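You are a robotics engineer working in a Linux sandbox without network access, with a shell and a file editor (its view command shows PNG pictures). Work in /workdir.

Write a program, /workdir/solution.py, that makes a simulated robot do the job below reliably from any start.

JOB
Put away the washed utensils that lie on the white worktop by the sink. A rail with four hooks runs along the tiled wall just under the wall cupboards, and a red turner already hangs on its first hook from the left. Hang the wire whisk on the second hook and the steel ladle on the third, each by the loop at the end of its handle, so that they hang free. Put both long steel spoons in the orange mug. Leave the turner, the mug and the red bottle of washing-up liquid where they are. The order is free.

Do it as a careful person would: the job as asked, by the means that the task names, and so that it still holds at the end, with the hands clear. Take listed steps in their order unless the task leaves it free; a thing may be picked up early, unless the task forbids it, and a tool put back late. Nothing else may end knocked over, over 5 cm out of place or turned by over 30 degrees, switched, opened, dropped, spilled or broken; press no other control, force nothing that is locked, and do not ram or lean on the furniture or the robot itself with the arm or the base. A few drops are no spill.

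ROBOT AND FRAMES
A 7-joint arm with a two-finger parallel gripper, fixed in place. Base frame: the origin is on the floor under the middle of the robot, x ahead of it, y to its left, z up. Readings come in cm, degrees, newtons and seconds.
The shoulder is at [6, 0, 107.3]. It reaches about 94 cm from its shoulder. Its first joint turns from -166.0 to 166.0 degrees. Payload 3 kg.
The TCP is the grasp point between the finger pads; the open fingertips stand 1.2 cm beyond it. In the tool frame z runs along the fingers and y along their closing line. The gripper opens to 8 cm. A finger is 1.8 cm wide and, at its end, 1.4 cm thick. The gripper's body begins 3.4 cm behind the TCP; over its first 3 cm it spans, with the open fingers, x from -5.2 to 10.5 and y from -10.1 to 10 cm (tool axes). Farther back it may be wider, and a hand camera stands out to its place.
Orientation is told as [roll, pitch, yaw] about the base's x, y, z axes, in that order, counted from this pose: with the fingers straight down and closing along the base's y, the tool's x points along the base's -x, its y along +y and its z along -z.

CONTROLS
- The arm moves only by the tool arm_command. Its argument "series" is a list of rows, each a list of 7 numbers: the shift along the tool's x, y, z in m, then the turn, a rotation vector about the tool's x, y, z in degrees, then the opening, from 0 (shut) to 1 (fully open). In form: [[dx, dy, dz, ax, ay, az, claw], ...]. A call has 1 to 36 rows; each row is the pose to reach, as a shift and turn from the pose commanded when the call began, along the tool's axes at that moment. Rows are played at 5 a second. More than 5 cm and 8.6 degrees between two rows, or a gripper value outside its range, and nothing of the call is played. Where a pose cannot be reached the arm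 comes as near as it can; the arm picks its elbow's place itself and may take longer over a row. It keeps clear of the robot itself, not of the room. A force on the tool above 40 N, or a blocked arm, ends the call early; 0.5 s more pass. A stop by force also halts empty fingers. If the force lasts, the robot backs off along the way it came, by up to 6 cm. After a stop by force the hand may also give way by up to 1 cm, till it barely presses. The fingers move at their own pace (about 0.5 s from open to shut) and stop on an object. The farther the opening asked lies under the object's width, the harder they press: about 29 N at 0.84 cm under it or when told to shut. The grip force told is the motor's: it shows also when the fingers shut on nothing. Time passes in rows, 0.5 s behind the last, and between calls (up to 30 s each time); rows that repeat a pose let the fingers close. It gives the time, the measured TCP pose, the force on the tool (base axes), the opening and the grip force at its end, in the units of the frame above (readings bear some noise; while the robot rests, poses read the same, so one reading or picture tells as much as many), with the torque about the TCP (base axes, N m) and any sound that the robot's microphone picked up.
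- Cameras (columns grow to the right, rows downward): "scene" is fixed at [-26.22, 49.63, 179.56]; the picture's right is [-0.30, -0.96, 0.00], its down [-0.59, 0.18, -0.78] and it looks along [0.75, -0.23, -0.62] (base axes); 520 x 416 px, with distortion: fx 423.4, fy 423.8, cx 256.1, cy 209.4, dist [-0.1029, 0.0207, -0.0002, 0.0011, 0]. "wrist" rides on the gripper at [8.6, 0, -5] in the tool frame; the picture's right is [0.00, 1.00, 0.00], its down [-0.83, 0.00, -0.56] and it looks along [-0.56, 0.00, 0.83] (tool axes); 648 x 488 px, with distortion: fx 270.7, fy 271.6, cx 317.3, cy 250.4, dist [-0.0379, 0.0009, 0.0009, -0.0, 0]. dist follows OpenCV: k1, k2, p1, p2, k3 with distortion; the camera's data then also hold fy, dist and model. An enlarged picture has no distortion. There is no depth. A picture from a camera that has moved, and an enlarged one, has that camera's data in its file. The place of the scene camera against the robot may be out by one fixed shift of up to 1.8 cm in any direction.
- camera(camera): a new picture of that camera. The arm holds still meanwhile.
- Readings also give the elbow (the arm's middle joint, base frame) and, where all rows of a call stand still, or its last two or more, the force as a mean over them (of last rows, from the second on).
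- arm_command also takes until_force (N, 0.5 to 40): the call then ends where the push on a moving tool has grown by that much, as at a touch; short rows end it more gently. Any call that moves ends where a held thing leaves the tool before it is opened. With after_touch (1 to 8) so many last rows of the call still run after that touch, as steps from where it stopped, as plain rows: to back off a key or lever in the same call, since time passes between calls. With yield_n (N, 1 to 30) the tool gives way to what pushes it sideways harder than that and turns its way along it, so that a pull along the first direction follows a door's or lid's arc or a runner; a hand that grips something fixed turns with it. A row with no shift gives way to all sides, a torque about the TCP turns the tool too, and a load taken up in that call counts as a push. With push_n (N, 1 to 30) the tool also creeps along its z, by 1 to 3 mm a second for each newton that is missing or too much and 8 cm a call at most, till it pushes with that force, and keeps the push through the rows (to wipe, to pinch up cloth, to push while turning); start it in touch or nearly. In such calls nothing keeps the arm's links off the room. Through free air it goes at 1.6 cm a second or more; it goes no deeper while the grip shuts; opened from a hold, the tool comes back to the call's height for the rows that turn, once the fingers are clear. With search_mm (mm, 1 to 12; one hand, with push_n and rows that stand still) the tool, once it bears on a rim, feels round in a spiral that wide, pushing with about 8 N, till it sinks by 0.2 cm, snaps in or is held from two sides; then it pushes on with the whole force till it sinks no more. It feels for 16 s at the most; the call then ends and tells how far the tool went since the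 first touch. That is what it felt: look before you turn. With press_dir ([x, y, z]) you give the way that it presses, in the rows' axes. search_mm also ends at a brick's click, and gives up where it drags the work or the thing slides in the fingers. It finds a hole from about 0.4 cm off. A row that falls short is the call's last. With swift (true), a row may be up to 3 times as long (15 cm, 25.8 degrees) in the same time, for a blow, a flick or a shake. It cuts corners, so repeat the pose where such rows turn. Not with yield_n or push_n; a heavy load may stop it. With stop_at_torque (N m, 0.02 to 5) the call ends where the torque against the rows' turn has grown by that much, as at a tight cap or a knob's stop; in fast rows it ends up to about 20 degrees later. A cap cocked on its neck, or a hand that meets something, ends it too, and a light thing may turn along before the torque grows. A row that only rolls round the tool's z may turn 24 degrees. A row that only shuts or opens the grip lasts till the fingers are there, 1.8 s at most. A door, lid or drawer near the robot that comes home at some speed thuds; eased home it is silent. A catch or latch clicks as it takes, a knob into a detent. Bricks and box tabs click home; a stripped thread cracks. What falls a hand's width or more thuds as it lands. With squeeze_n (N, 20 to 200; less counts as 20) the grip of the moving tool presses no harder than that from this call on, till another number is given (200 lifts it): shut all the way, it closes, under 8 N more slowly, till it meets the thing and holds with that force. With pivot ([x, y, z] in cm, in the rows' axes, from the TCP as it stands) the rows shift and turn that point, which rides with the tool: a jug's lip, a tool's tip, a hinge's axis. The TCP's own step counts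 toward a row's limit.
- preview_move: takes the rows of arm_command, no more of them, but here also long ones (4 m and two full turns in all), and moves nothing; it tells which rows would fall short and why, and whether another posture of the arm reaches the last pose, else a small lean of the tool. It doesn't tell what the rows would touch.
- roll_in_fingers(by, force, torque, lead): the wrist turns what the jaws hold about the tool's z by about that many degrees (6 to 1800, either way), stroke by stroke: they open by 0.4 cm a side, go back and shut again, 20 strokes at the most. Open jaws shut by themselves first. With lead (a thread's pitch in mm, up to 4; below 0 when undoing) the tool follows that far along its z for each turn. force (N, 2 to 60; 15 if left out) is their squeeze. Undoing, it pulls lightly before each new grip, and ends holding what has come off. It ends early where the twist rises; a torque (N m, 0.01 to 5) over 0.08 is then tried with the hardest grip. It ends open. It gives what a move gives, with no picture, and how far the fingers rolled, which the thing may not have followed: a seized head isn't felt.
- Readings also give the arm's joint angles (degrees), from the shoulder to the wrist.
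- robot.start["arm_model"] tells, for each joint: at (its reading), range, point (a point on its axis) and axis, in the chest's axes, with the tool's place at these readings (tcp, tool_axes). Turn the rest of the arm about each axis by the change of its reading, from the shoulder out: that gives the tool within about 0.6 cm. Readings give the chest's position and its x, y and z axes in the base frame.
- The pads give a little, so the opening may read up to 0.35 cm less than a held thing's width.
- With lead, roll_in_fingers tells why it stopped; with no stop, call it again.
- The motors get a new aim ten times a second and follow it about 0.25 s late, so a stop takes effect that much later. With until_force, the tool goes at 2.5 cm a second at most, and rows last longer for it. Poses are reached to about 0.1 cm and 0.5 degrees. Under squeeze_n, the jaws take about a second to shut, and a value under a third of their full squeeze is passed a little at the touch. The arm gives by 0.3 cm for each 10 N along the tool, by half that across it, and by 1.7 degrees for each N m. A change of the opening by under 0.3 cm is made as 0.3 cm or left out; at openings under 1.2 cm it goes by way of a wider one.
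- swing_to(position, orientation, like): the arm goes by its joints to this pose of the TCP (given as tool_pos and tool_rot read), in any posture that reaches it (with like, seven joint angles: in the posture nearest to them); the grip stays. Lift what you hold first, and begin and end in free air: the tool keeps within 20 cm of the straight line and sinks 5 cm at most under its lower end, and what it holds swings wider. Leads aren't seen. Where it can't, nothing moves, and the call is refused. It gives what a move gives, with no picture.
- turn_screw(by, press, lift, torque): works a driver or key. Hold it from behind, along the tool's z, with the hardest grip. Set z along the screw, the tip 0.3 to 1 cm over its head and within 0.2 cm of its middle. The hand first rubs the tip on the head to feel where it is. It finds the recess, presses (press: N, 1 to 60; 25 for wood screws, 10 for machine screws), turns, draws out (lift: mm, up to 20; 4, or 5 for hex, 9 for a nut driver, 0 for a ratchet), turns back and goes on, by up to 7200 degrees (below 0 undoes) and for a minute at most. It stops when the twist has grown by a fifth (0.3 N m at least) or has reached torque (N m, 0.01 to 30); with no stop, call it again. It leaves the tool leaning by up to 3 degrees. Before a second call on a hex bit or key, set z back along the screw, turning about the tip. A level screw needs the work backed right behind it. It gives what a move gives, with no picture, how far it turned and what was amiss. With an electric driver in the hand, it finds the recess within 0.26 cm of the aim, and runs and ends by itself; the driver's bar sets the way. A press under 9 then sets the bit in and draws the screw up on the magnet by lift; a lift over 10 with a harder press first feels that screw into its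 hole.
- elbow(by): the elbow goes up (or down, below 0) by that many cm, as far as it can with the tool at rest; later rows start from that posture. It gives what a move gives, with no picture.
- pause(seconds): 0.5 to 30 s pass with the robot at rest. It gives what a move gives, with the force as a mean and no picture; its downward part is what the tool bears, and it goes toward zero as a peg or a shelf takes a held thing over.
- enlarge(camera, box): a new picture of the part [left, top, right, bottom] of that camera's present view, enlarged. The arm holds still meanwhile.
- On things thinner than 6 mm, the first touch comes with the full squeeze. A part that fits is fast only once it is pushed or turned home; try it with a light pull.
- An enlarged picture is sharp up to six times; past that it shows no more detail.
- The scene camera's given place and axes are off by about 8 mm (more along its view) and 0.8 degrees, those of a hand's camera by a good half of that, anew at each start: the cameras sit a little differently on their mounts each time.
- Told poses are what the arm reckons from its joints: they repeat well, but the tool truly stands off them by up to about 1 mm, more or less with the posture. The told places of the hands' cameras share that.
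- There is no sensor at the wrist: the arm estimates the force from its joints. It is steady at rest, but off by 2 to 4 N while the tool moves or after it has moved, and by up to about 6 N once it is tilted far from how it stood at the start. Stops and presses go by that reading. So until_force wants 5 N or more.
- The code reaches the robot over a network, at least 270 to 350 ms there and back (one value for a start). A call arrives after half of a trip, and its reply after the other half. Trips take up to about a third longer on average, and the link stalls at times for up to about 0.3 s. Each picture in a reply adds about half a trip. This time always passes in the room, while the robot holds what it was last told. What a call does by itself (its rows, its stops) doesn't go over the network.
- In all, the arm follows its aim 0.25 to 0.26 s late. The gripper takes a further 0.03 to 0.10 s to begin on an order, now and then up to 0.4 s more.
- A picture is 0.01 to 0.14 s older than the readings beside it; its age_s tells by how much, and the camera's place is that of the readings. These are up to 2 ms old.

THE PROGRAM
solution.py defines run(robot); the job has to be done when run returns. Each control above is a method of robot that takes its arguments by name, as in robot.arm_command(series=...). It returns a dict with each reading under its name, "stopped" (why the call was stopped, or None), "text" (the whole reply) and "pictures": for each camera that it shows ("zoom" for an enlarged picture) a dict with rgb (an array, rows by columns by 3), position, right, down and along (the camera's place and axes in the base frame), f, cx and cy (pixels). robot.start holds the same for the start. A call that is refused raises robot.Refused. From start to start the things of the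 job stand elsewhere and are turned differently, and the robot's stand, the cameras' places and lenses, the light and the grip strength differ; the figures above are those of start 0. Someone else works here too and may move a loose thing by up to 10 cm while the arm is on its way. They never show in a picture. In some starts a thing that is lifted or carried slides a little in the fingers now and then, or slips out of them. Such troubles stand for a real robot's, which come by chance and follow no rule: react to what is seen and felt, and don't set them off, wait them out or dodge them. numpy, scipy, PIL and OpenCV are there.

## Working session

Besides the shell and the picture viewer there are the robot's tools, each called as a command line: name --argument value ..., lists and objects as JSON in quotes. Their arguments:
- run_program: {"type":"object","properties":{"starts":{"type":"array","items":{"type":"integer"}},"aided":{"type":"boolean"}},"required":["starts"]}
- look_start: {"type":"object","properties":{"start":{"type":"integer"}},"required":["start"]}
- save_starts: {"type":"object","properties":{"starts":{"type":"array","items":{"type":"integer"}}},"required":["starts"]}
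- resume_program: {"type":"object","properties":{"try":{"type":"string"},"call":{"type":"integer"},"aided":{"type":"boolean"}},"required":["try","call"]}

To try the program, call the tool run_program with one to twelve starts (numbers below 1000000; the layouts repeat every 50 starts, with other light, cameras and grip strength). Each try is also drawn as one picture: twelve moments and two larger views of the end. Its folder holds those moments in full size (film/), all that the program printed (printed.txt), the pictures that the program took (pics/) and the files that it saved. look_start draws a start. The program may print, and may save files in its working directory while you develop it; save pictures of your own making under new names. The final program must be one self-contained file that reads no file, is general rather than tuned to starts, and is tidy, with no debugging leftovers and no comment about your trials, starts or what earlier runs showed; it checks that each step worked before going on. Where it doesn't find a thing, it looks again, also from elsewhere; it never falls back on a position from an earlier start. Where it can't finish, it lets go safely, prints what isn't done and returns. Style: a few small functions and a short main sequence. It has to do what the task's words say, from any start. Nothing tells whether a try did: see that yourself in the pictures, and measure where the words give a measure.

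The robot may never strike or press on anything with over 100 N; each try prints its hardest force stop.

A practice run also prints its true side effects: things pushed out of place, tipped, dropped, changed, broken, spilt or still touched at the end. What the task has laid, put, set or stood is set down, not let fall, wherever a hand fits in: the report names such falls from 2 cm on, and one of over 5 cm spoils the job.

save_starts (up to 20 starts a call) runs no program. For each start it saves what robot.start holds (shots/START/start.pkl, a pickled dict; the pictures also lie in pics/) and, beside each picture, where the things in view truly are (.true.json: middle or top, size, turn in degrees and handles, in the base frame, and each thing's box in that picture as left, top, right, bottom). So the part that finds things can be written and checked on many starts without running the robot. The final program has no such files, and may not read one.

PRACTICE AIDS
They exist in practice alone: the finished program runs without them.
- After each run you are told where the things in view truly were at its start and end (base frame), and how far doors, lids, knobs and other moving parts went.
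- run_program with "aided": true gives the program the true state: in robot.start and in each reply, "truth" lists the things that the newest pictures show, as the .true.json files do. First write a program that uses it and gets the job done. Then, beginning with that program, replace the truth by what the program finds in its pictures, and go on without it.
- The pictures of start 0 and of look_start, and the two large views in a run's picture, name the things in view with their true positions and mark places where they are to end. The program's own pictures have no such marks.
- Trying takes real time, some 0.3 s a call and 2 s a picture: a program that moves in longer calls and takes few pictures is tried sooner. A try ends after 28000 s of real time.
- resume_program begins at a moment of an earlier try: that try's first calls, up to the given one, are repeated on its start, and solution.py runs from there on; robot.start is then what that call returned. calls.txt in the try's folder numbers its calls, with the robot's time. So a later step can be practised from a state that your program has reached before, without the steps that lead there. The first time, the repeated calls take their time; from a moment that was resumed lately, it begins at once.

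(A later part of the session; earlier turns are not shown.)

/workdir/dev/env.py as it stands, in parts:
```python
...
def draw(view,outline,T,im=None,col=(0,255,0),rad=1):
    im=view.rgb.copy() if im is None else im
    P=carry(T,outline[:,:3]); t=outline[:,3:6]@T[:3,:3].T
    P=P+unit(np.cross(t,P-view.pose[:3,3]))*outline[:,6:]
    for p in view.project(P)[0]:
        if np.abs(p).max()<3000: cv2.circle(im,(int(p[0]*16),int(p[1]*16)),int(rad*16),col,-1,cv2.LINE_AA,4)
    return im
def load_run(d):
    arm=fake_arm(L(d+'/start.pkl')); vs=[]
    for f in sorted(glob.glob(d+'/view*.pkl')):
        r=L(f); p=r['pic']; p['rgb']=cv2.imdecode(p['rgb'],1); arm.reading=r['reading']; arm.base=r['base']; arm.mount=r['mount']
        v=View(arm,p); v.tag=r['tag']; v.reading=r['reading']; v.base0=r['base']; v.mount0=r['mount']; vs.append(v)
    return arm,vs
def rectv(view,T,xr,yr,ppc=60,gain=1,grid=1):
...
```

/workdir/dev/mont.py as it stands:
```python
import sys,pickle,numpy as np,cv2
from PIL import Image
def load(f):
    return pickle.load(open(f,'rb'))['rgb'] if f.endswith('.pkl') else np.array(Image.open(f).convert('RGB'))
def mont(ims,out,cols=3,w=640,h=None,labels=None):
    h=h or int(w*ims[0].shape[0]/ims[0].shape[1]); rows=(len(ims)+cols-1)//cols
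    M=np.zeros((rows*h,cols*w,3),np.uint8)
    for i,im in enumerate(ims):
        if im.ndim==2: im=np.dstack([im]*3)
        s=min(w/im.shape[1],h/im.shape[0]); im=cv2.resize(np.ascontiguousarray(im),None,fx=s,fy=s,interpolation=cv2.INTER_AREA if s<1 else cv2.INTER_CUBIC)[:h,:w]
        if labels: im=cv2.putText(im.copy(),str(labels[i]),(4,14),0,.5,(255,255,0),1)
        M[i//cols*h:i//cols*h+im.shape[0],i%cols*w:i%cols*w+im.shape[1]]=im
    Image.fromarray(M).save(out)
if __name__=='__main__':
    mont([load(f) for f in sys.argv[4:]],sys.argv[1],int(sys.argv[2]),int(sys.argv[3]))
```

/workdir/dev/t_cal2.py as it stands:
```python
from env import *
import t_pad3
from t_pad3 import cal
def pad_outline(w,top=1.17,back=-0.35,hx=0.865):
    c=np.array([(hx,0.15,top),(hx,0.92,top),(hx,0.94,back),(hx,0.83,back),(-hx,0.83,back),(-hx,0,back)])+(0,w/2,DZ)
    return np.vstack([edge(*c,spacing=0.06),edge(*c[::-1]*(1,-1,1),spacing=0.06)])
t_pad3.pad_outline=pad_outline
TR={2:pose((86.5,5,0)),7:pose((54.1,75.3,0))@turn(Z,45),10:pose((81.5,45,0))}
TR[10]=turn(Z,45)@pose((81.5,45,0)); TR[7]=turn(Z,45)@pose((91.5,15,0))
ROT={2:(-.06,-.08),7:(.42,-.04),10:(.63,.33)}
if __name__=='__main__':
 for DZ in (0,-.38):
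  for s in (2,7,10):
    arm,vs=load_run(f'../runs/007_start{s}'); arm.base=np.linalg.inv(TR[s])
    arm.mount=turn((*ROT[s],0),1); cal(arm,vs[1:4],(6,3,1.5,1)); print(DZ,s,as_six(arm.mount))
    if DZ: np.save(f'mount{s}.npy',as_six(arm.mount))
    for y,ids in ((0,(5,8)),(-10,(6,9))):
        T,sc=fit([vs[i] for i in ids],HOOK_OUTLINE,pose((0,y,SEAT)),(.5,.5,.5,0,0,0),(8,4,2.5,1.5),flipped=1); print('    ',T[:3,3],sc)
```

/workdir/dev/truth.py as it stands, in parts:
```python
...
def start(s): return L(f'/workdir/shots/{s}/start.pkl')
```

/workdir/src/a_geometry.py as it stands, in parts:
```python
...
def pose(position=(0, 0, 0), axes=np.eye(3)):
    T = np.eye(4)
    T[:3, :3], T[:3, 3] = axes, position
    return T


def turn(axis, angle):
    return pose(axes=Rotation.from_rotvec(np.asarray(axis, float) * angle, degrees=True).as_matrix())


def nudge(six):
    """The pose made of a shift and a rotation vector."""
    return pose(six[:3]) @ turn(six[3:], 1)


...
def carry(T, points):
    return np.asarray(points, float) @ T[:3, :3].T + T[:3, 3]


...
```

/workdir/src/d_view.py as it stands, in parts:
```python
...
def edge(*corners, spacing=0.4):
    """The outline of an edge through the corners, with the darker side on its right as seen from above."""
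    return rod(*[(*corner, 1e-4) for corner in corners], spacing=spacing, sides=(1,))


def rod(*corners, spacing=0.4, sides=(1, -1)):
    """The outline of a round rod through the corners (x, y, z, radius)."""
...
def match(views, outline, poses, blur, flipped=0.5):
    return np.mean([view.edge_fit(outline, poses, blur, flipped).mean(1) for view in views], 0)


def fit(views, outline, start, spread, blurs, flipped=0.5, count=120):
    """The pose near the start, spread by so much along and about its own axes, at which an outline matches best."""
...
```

View /workdir/v/a.png

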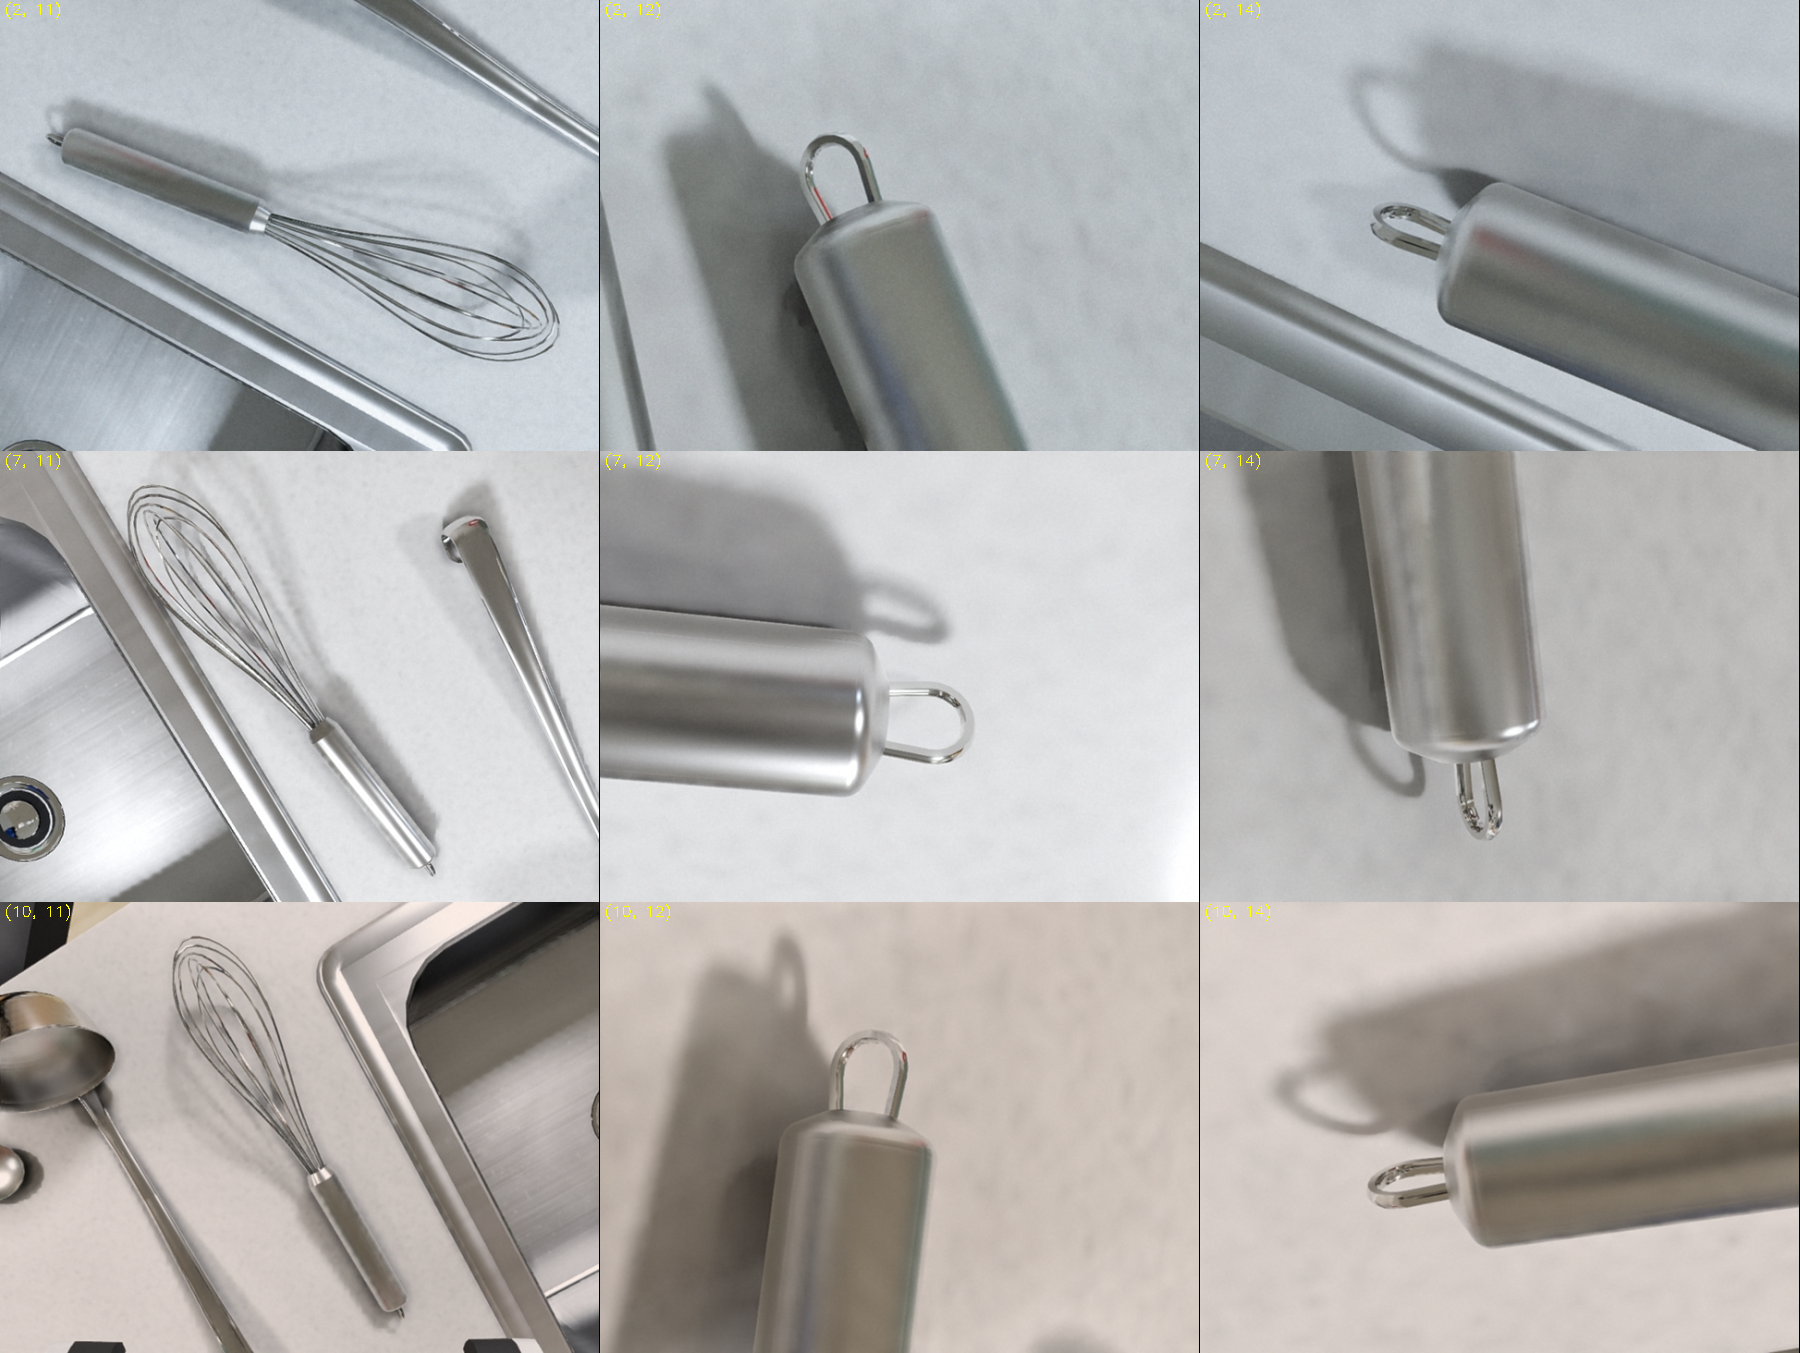

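```bash
cd /workdir/dev && cat > m0.py <<'E'
from env import *
from t_cal2 import TR
def run7(s):
    arm,vs=load_run(f'../runs/007_start{s}'); arm.base=np.linalg.inv(TR[s]); arm.mount=nudge(np.load(f'mount{s}.npy'))
    return arm,vs
def truthT(arm,name,k=0):
    t=[t for t in arm.robot.start['truth'] if t['name']==name][k]
    return arm.base@pose(t['centre'])@turn(Z,t['yaw']+(90 if 'spoon' in name else 0))
def tune(build,p0,sig,sets,blurs=(2,1.5),flipped=.5,spread=(.05,.05,.05,2,.3,.3),rounds=3):
    p=np.array(p0,float)
    for r in range(rounds):
        for st in sets: st[1],sc=fit(st[0],build(p),st[1],spread,blurs,flipped)
        f=lambda u:-np.mean([match(vs,build(p+u*sig),T[None],blurs[-1],flipped)[0] for vs,T in sets])
        res=minimize(f,np.zeros(len(p)),method='Nelder-Mead',options=dict(initial_simplex=np.vstack([np.zeros(len(p)),np.eye(len(p))]),maxfev=500))
        p=p+res.x*sig; print(np.round(p,3).tolist(),-res.fun)
    return p
E
cat > t_m2.py <<'E'
from m0 import *
def loop(p):
    R,r,leg,foot=p[:4]; a=np.radians(np.linspace(-90,90,9))
    return rod((-leg,0,-foot,r),*np.c_[R*np.cos(a),0*a,R*np.sin(a),0*a+r],(-leg,0,foot,r),spacing=.06)
def butt(p):
    x0,x1,r=p[4:7]
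    return np.vstack([rod((x0,0,0,.6),(x1,0,0,r-.1),spacing=.06),rod((x1-.2,0,0,r),(-4,0,0,r),spacing=.12)])
build=lambda p:np.vstack([loop(p),butt(p)])
p0=[.52,.1,.6,.48,-.68,-.92,1.05]
sets=[];ims=[]
for s in (2,7,10):
    arm,vs=run7(s); w=[v for v in vs if v.tag=='whisk']
    C=truthT(arm,'whisk'); T=C@pose((-13.85,0,-1.7))@turn(Z,180)@turn(Y,4.5)
    T,sc=fit([w[1],w[3]],butt(p0),T,(.3,.3,.3,0,1,1),(8,4,2))
    T,sc=max((fit([w[1],w[3]],build(p0),T@turn(X,r),(.1,.1,.1,10,1,1),(4,2)) for r in (-20,20)),key=lambda a:a[1])
    sets.append([[w[1],w[3]],T]); print(sc,T[:3,3],Rotation.from_matrix(T[:3,:3]).as_euler('ZYX',degrees=True))
p=tune(build,p0,np.array([.03,.02,.03,.03,.04,.04,.03]),sets)
for vs,T in sets:
    print(T[:3,3],Rotation.from_matrix(T[:3,:3]).as_euler('ZYX',degrees=True)); ims+=[draw(v,build(p),T) for v in vs]
pickle.dump([T for _,T in sets],open('whiskT.pkl','wb'))
mont(ims,'/workdir/v/a.png',3,600)
E
python t_m2.py
```

```text
0.7104639 [-17.61  -9.85  92.06] [ 8.51  4.09 17.51]
0.6863134 [-39.23 -13.12  92.25] [-171.54    3.73   19.09]
0.6429504 [-22.65 -12.75  92.27] [ 0.6   3.75 19.13]
[0.512, 0.098, 0.613, 0.446, -0.712, -0.83, 1.049] 0.7060134410858154
[0.508, 0.097, 0.614, 0.43, -0.692, -0.81, 1.048] 0.7605161666870117
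[0.503, 0.097, 0.603, 0.43, -0.674, -0.793, 1.049] 0.7720785140991211
[-17.59  -9.84  92.06] [ 8.54  4.18 18.02]
[-39.27 -13.12  92.25] [-171.75    3.78   17.8 ]
[-22.63 -12.74  92.24] [ 0.82  4.25 17.08]
```

View /workdir/v/a.png

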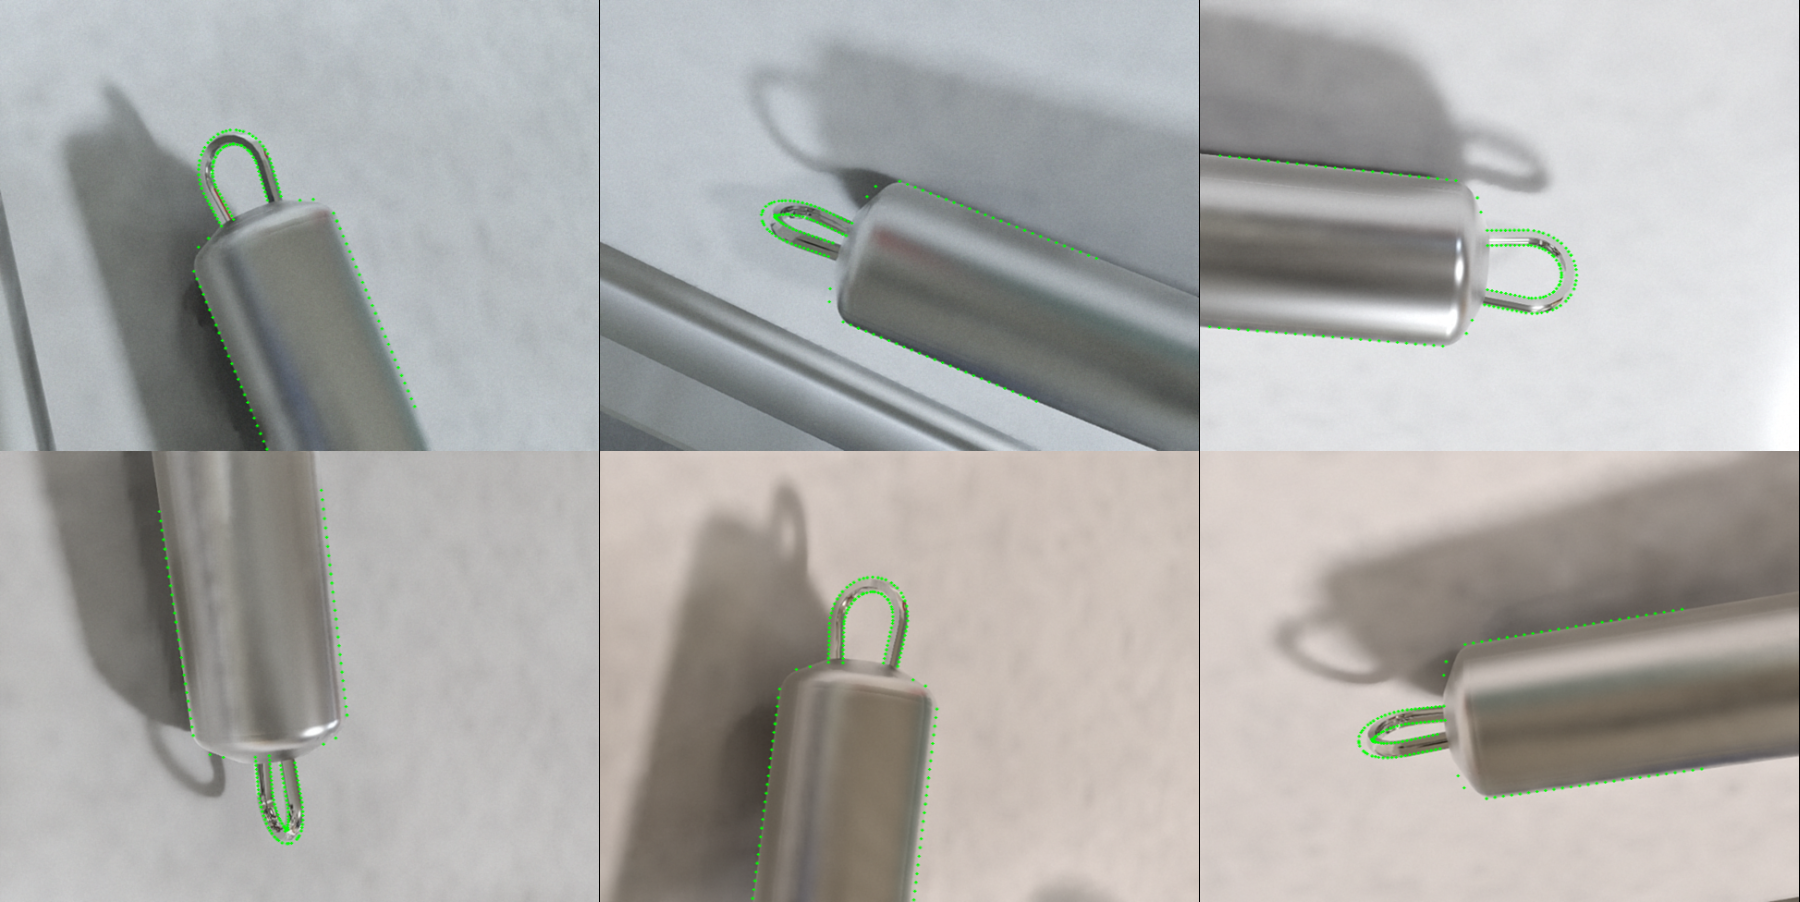

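```bash
cd /workdir/dev && cat > t_m3.py <<'E'
from m0 import *
WT=L('whiskT.pkl'); rows=[]
arm,vs=run7(2); w=[v for v in vs if v.tag=='whisk']
rows.append(rectv(w[0],WT[0]@turn(X,-18),(-30,2),(-3.5,3.5),55))
for s in (2,7):
    arm,vs=run7(s); w=[v for v in vs if v.tag=='ladle']; C=truthT(arm,'ladle')@turn(Z,180); C[2,3]=92.7
    rows.append(rectv(w[0],C@pose((15,0,0)),(-30,2),(-2.5,2.5),55))
for s in (2,7):
    arm,vs=run7(s); w=[v for v in vs if v.tag=='long spoon']; C=truthT(arm,'long spoon'); C[2,3]=91.5
    rows.append(rectv(w[0],C,(-16,16),(-2.5,2.5),55))
from PIL import Image
Image.fromarray(np.vstack([r[:,:1755] for r in rows])).save('/workdir/v/a.png')
E
python t_m3.py
```

```text
(no output)
```

View /workdir/v/a.png

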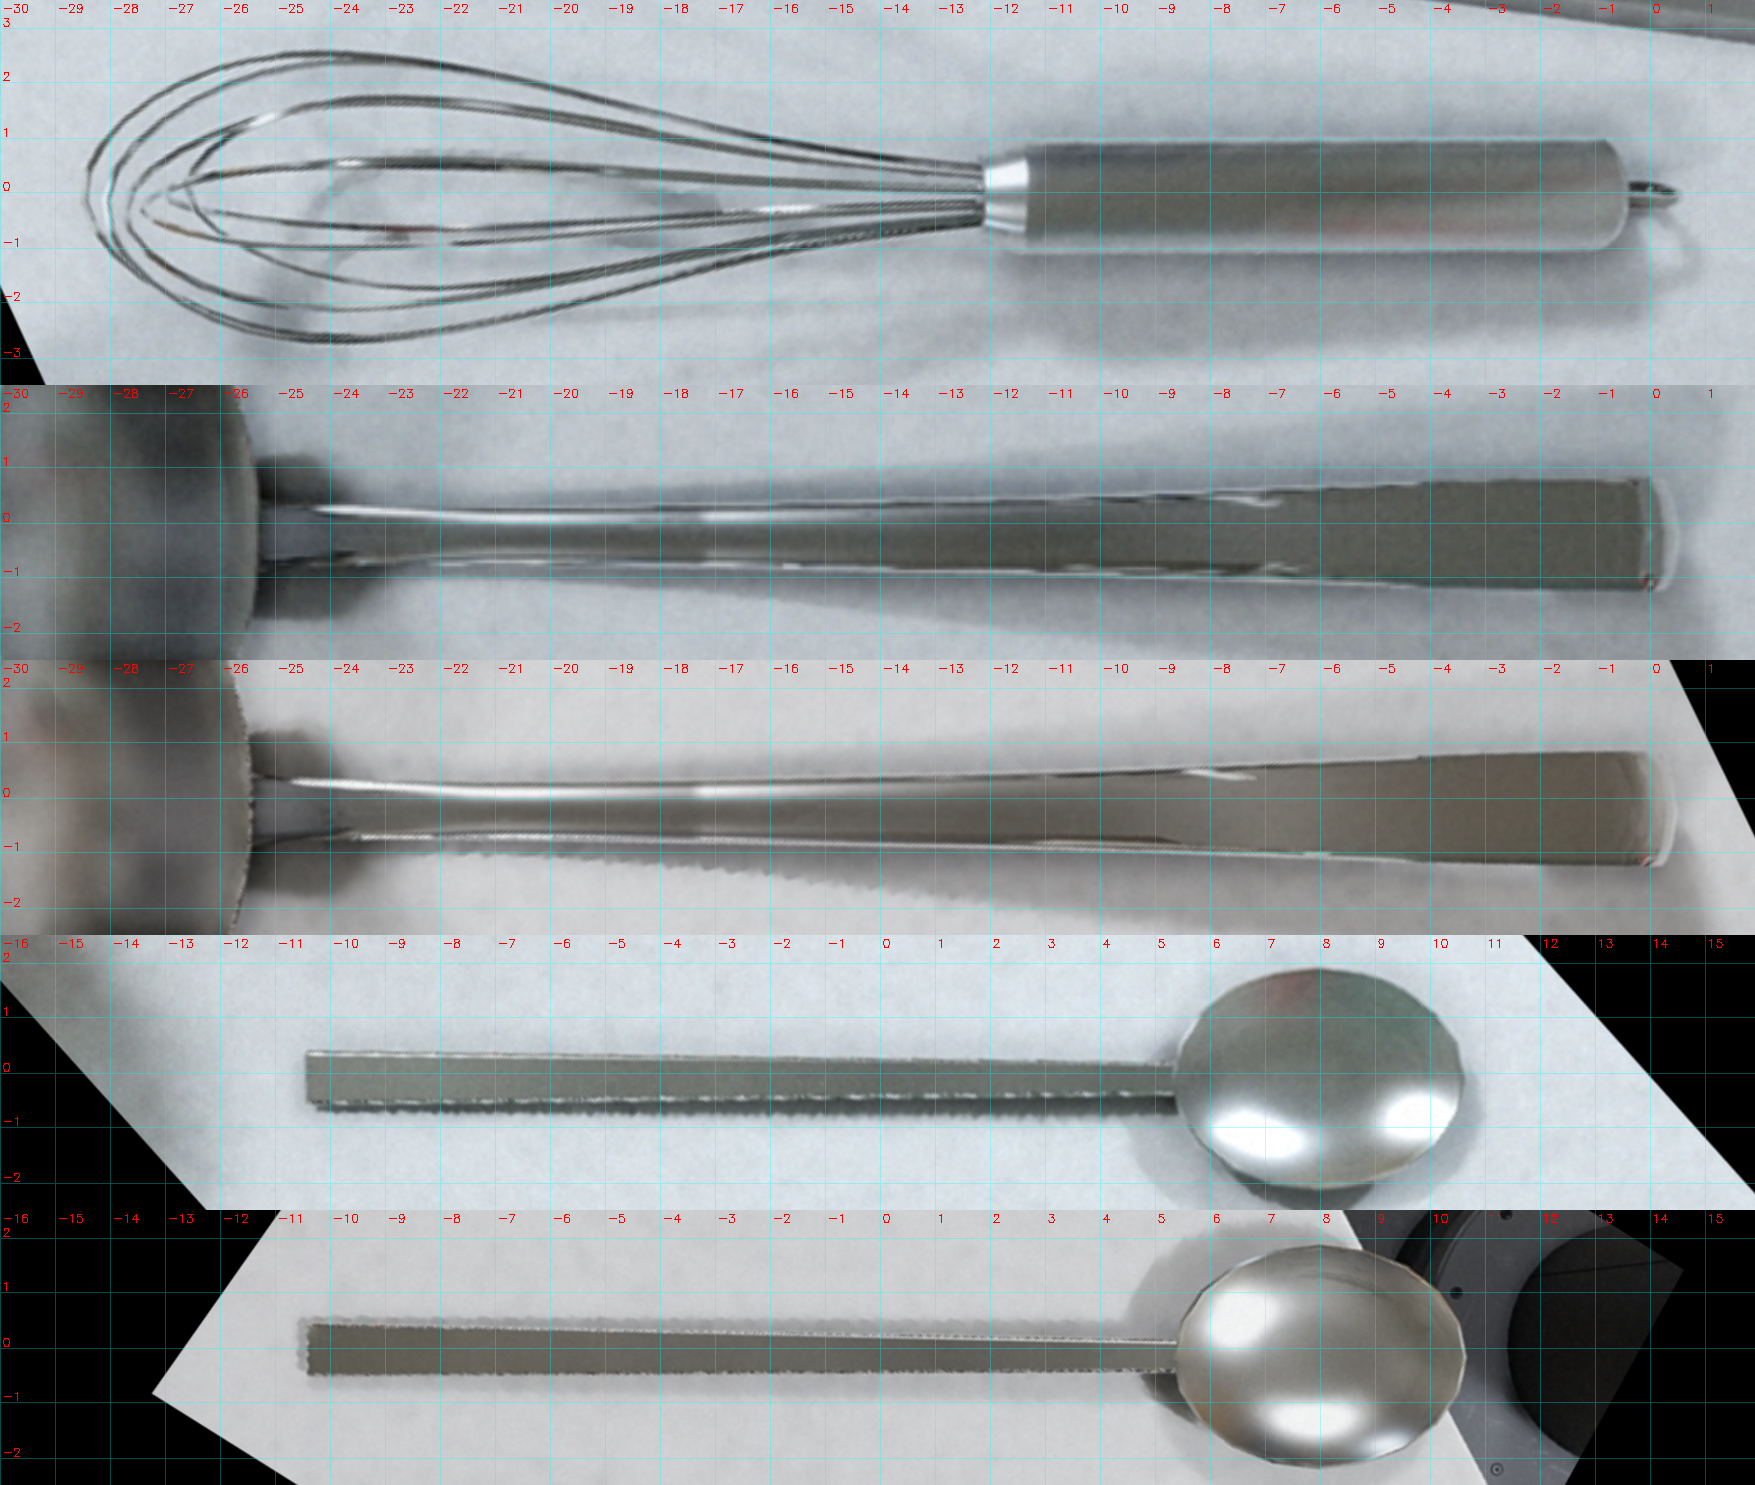

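```bash
cd /workdir/dev && cat > t_m4.py <<'E'
from m0 import *
ims=[];lab=[]
for s in (2,7):
    arm,vs=run7(s); w=[v for v in vs if v.tag=='ladle']
    ims+=[w[k].rgb for k in (0,1,3)]
for s in (2,7):
    arm,vs=run7(s); w=[v for v in vs if v.tag=='ladle']; C=truthT(arm,'ladle')@turn(Z,180); C[2,3]=91
    for v in (vs[2],vs[3],w[4]):
        print(carry(np.linalg.inv(C),v.pose[:3,3]))
    ims+=[rectv(v,C@turn(X,90),(-17,-3),(-1,10),45) for v in (vs[1],vs[3],w[4])]
mont(ims,'/workdir/v/a.png',3,600)
E
python t_m4.py
```

```text
[-15.54 -16.04  43.8 ]
[-23.51 -40.21  31.85]
[ 12.14 -13.78  16.52]
[-15.49 -16.04  42.6 ]
[-18.66 -39.98  34.78]
[ 12.07 -13.27  15.31]
```

View /workdir/v/a.png

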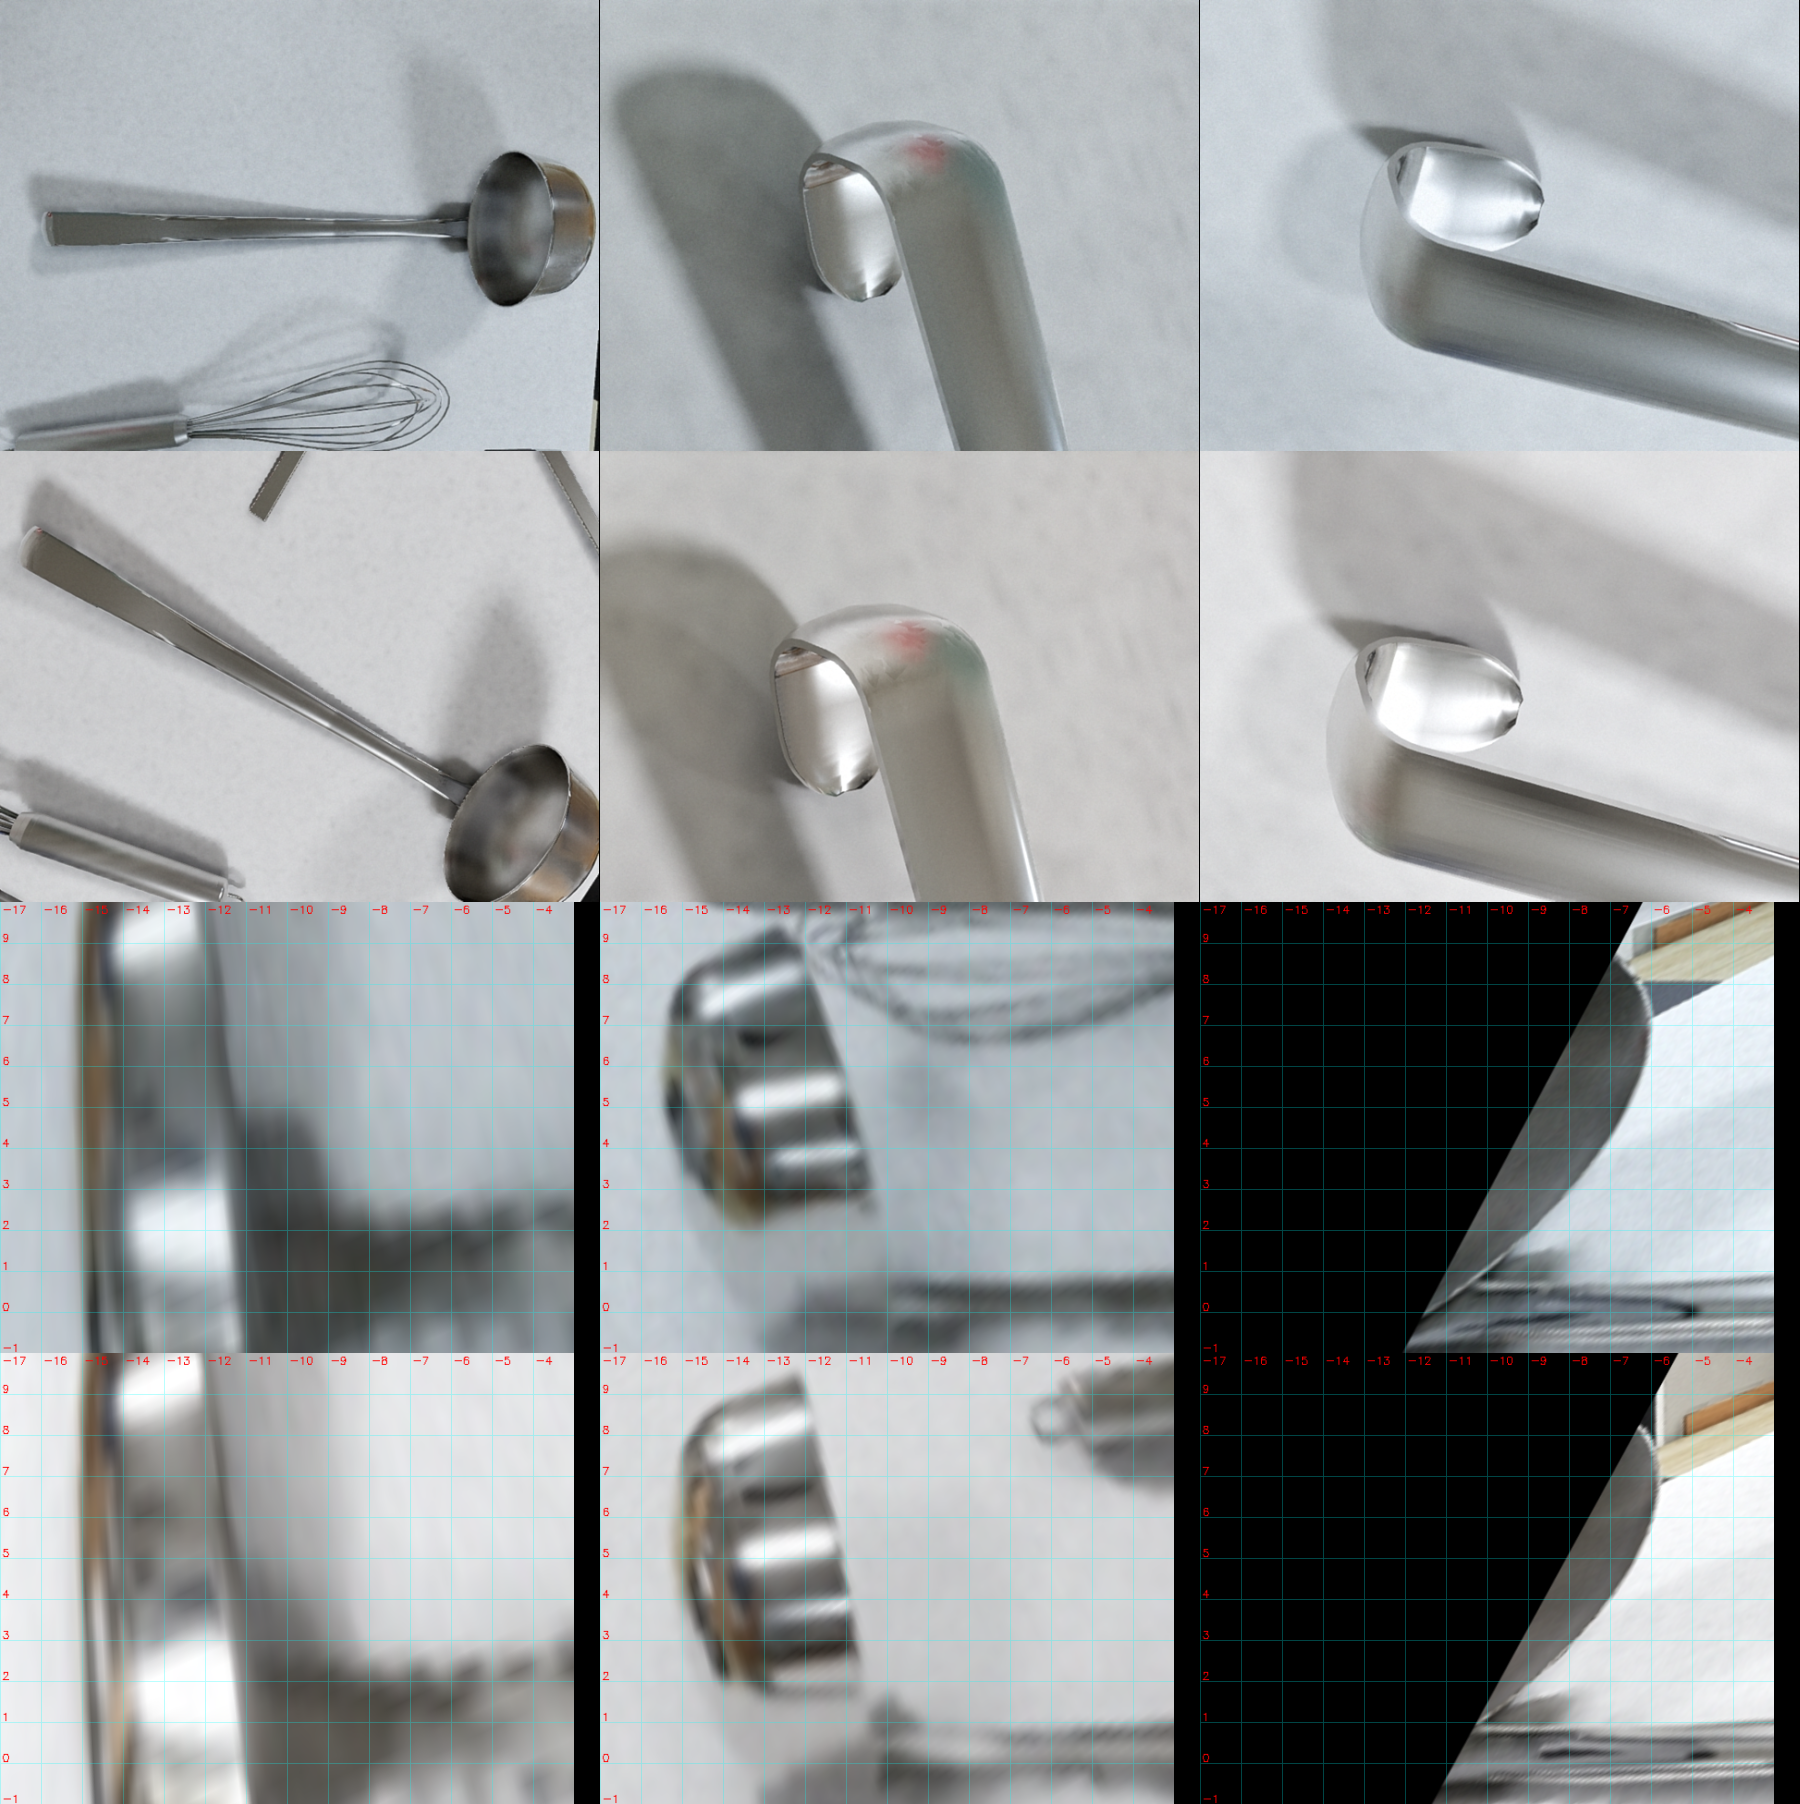

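```bash
cd /workdir/dev && cat > t_m5.py <<'E'
from m0 import *
def jay(p):
    R,w,l0,l1,sl,w1=p[:6]; a=np.radians(np.linspace(90,-90,9))
    side=np.array([(-6,w1,R),(-3,w-.05,R),*np.c_[R*np.cos(a),0*a+w,R*np.sin(a)],(-l0,w-.05,-R+sl*l0),(-(l0+l1)/2-.15,.6*w,-R+sl*(l0+l1)/2),(-l1,0,-R+sl*l1)])
    return np.vstack([edge(*side[::-1],spacing=.1),edge(*(side*(1,-1,1)),spacing=.1)])
def stem(p):
    R=p[0]; side=np.array([(-6,p[5],R),(-10,.7,R+p[6]),(-17,.55,R+p[7]),(-23,.5,R+p[8])])
    return np.vstack([edge(*side,spacing=.4),edge(*(side*(1,-1,1))[::-1],spacing=.4)])
def ring(r,n=17,a0=0,a1=360):
    a=np.radians(np.linspace(a0,a1,n)); return np.c_[r*np.cos(a),r*np.sin(a),0*a]
def bowl(p):
    cx,cz,t,r,dep,r2=p
    B=pose((cx,0,cz))@turn(Y,90-t)
    return np.vstack([edge(*carry(B,ring(r,25))),rod((*carry(B,(0,0,-.3)),r-.05),(*carry(B,(0,0,-dep)),r2),spacing=.2)])
if __name__=='__main__':
  p0=[.72,1.0,.7,1.5,0,.84,0,0,0]
  sets=[];ims=[];big=[]
  for s in (2,7):
    arm,vs=run7(s); w=[v for v in vs if v.tag=='ladle']
    C=truthT(arm,'ladle')@turn(Z,180); C[2,3]=91.8; T=C@pose((14.65,0,0))@turn(Y,-4.5)
    T,sc=fit([w[1],w[3]],jay(p0),T,(.2,.2,.2,0,1,1),(8,4,2),flipped=1)
    sets.append([[w[1],w[3],w[0],w[2],w[4]],T]); big.append([w[0],vs[1],vs[2],vs[3]]); print(sc,T[:3,3],Rotation.from_matrix(T[:3,:3]).as_euler('ZYX',degrees=True))
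  build=lambda p:np.vstack([jay(p),stem(p)])
  p=tune(build,p0,np.array([.05,.03,.2,.2,.05,.03,.1,.2,.2]),sets,blurs=(3,2),flipped=1,spread=(.05,.05,.05,.5,.3,.3))
  b0=[-26.3,5.5,17,4.1,2.6,3.6]
  pb=tune(bowl,b0,np.array([.3,.3,3,.1,.2,.2]),[[b,T] for b,(_,T) in zip(big,sets)],blurs=(3,),flipped=1,spread=np.zeros(6),rounds=1)
  pb=tune(bowl,pb,np.array([.3,.3,3,.1,.2,.2])/2,[[b,T] for b,(_,T) in zip(big,sets)],blurs=(1.2,),flipped=1,spread=np.zeros(6),rounds=1)
  for (vs,T),b in zip(sets,big):
    print(T[:3,3],Rotation.from_matrix(T[:3,:3]).as_euler('ZYX',degrees=True)); ims+=[draw(v,np.vstack([build(p),bowl(pb)]),T) for v in vs+b[2:3]]
  pickle.dump([T for _,T in sets],open('ladleT.pkl','wb'))
  mont(ims,'/workdir/v/a.png',3,600)
E
python t_m5.py
```

```text
0.4703097 [-22.18 -23.17  91.81] [ 0.51 -6.04 -0.05]
0.38976565 [-21.71 -24.07  90.91] [ 0.2  -4.87 -0.02]
[0.713, 1.009, 0.02, 1.321, 0.052, 0.828, 0.035, 0.054, 0.209] 0.4951825737953186
[0.71, 1.022, 0.031, 1.308, 0.068, 0.813, 0.012, 0.03, 0.46] 0.5203350782394409
[0.707, 1.025, 0.066, 1.218, 0.078, 0.816, 0.023, 0.073, 0.513] 0.5263177752494812
[-26.325, 5.368, 45.851, 4.097, 0.715, 4.731] 0.37450069189071655
[-26.234, 5.428, 44.774, 4.086, 0.818, 4.686] 0.25980836153030396
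[-22.19 -23.14  91.83] [ 1.13 -5.56  1.17]
[-21.77 -24.23  91.02] [-0.29 -4.49  0.76]
```

View /workdir/v/a.png

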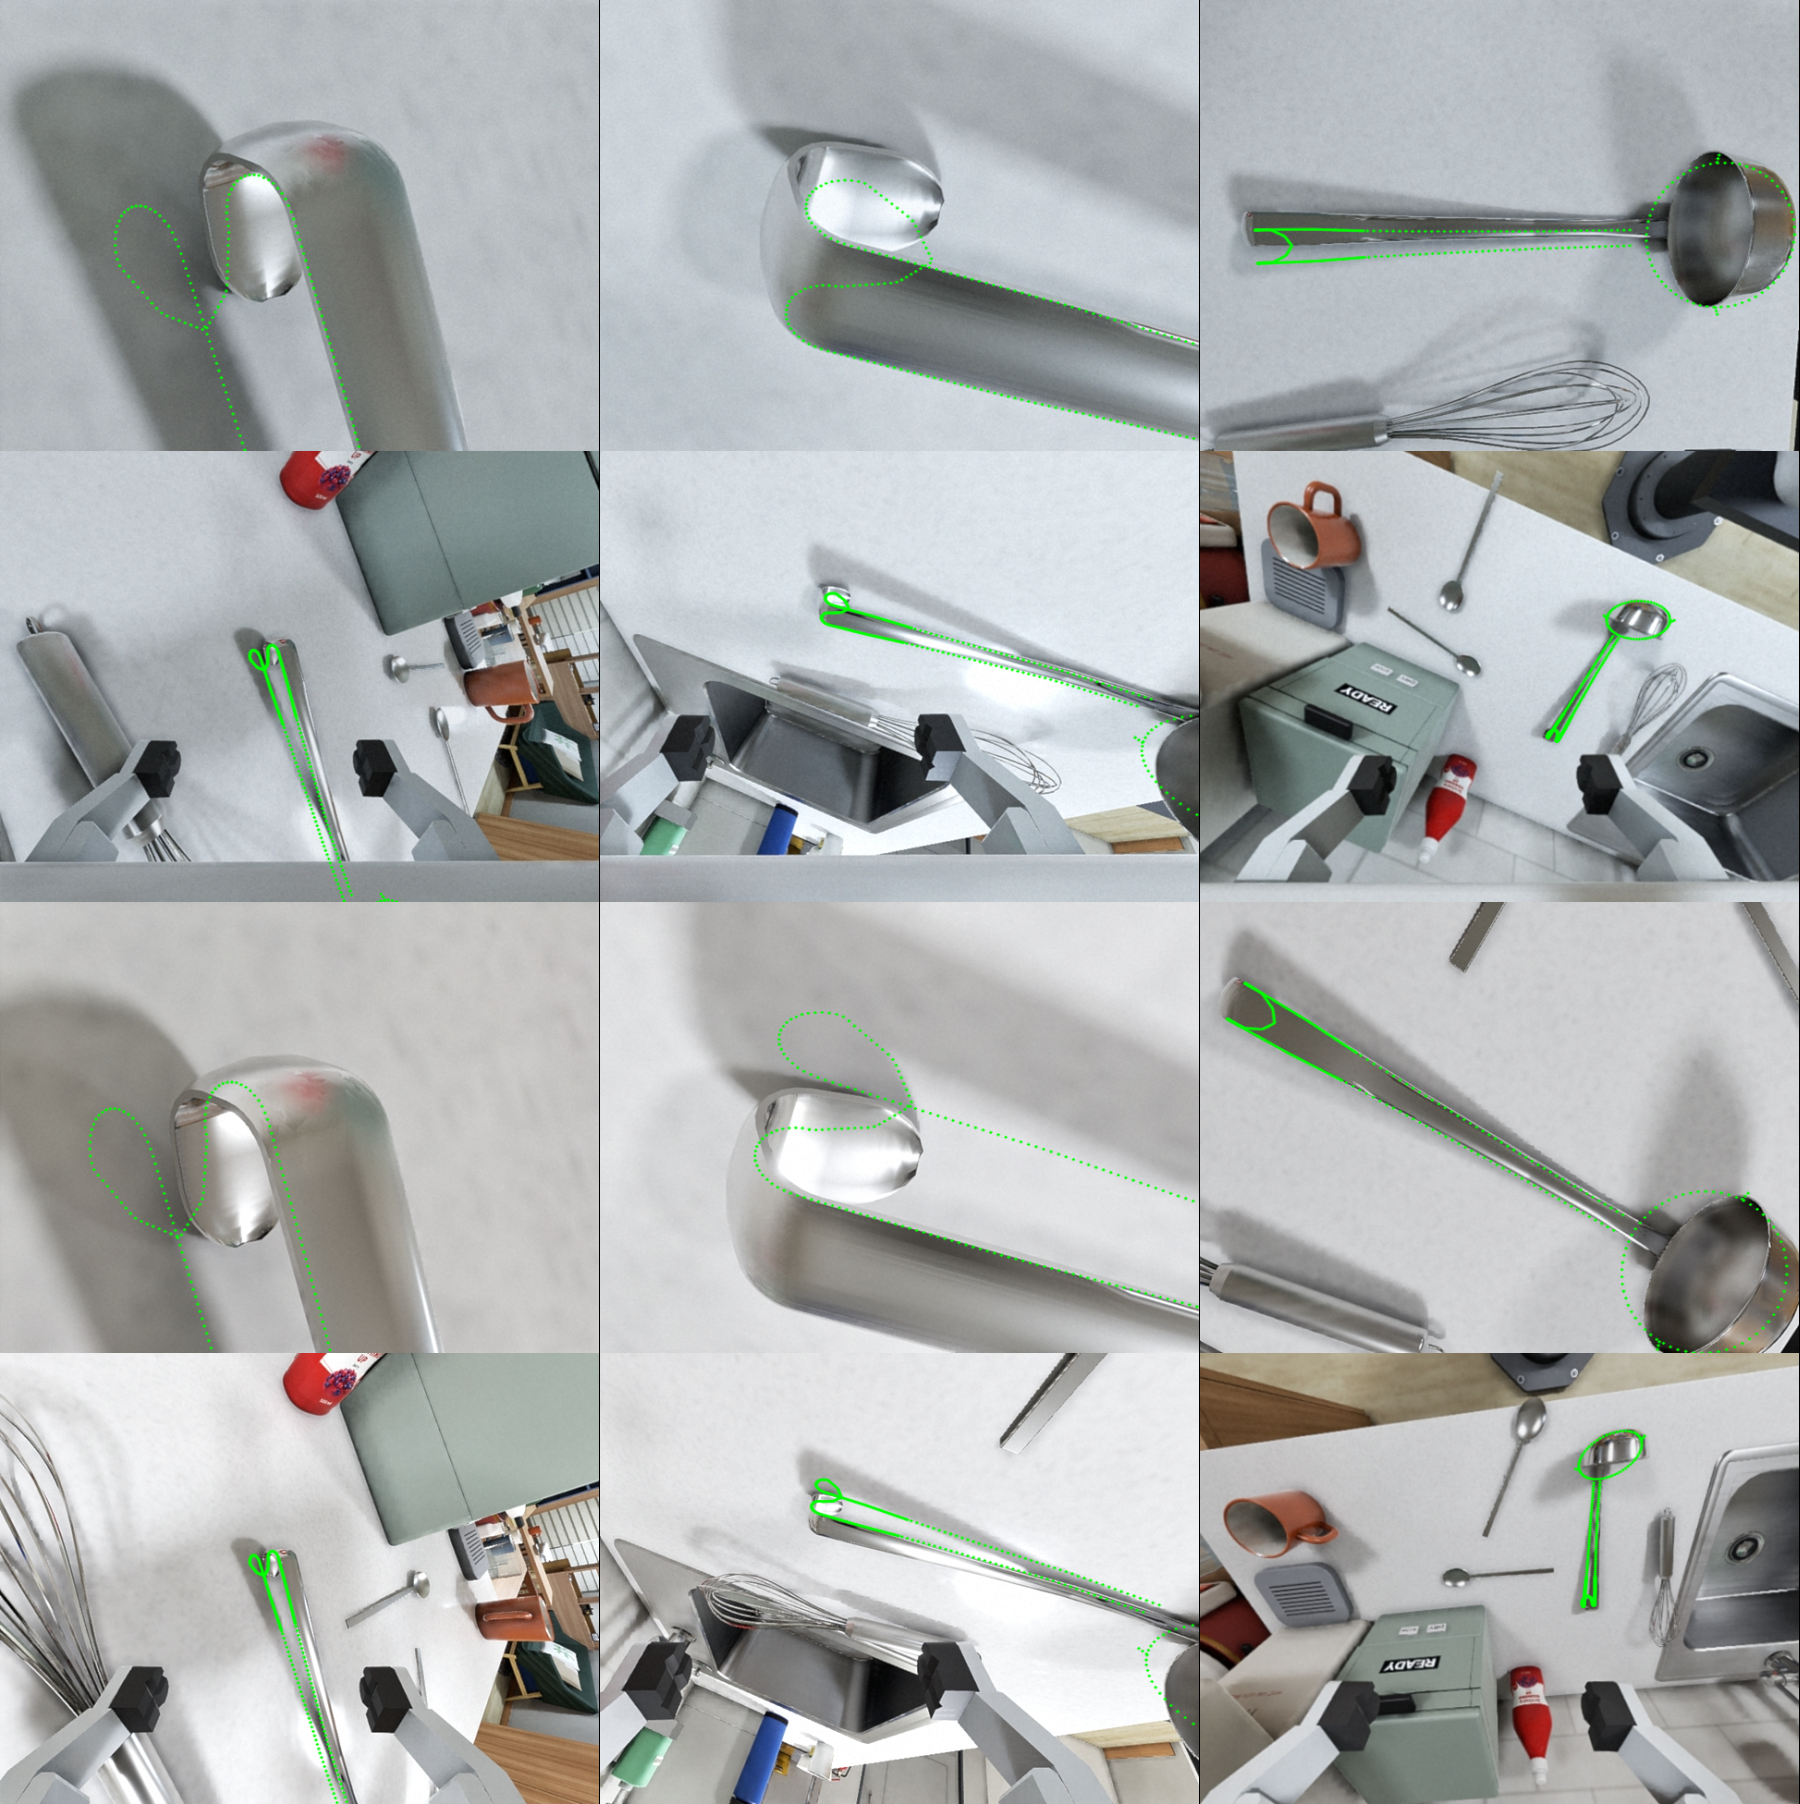

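```bash
cd /workdir/dev && cat > t_m6.py <<'E'
from m0 import *
ims=[]
for s in (2,7):
    arm,vs=run7(s); w=[v for v in vs if v.tag=='ladle']; C=truthT(arm,'ladle')@turn(Z,180); C[2,3]=91
    for v in (w[1],w[3]):
        side=np.sign(carry(np.linalg.inv(C),v.pose[:3,3])[1])
        ims.append(rectv(v,C@pose((15,side*1.0-.1,0))@turn(X,90),(-5,1.5),(-1,4),120,grid=.5))
rows=[]
arm,vs=run7(2); w=[v for v in vs if v.tag=='ladle']; C=truthT(arm,'ladle')@turn(Z,180); C[2,3]=91
mont(ims,'/workdir/v/a.png',2,780)
from PIL import Image
a=np.array(Image.open('/workdir/v/a.png')); b=rectv(w[4],C@pose((15,-.8,0))@turn(X,90),(-28,2),(-1,4),52)
Image.fromarray(np.vstack([a,b[:,:1560]])).save('/workdir/v/a.png')
E
python t_m6.py
```

```text
(no output)
```

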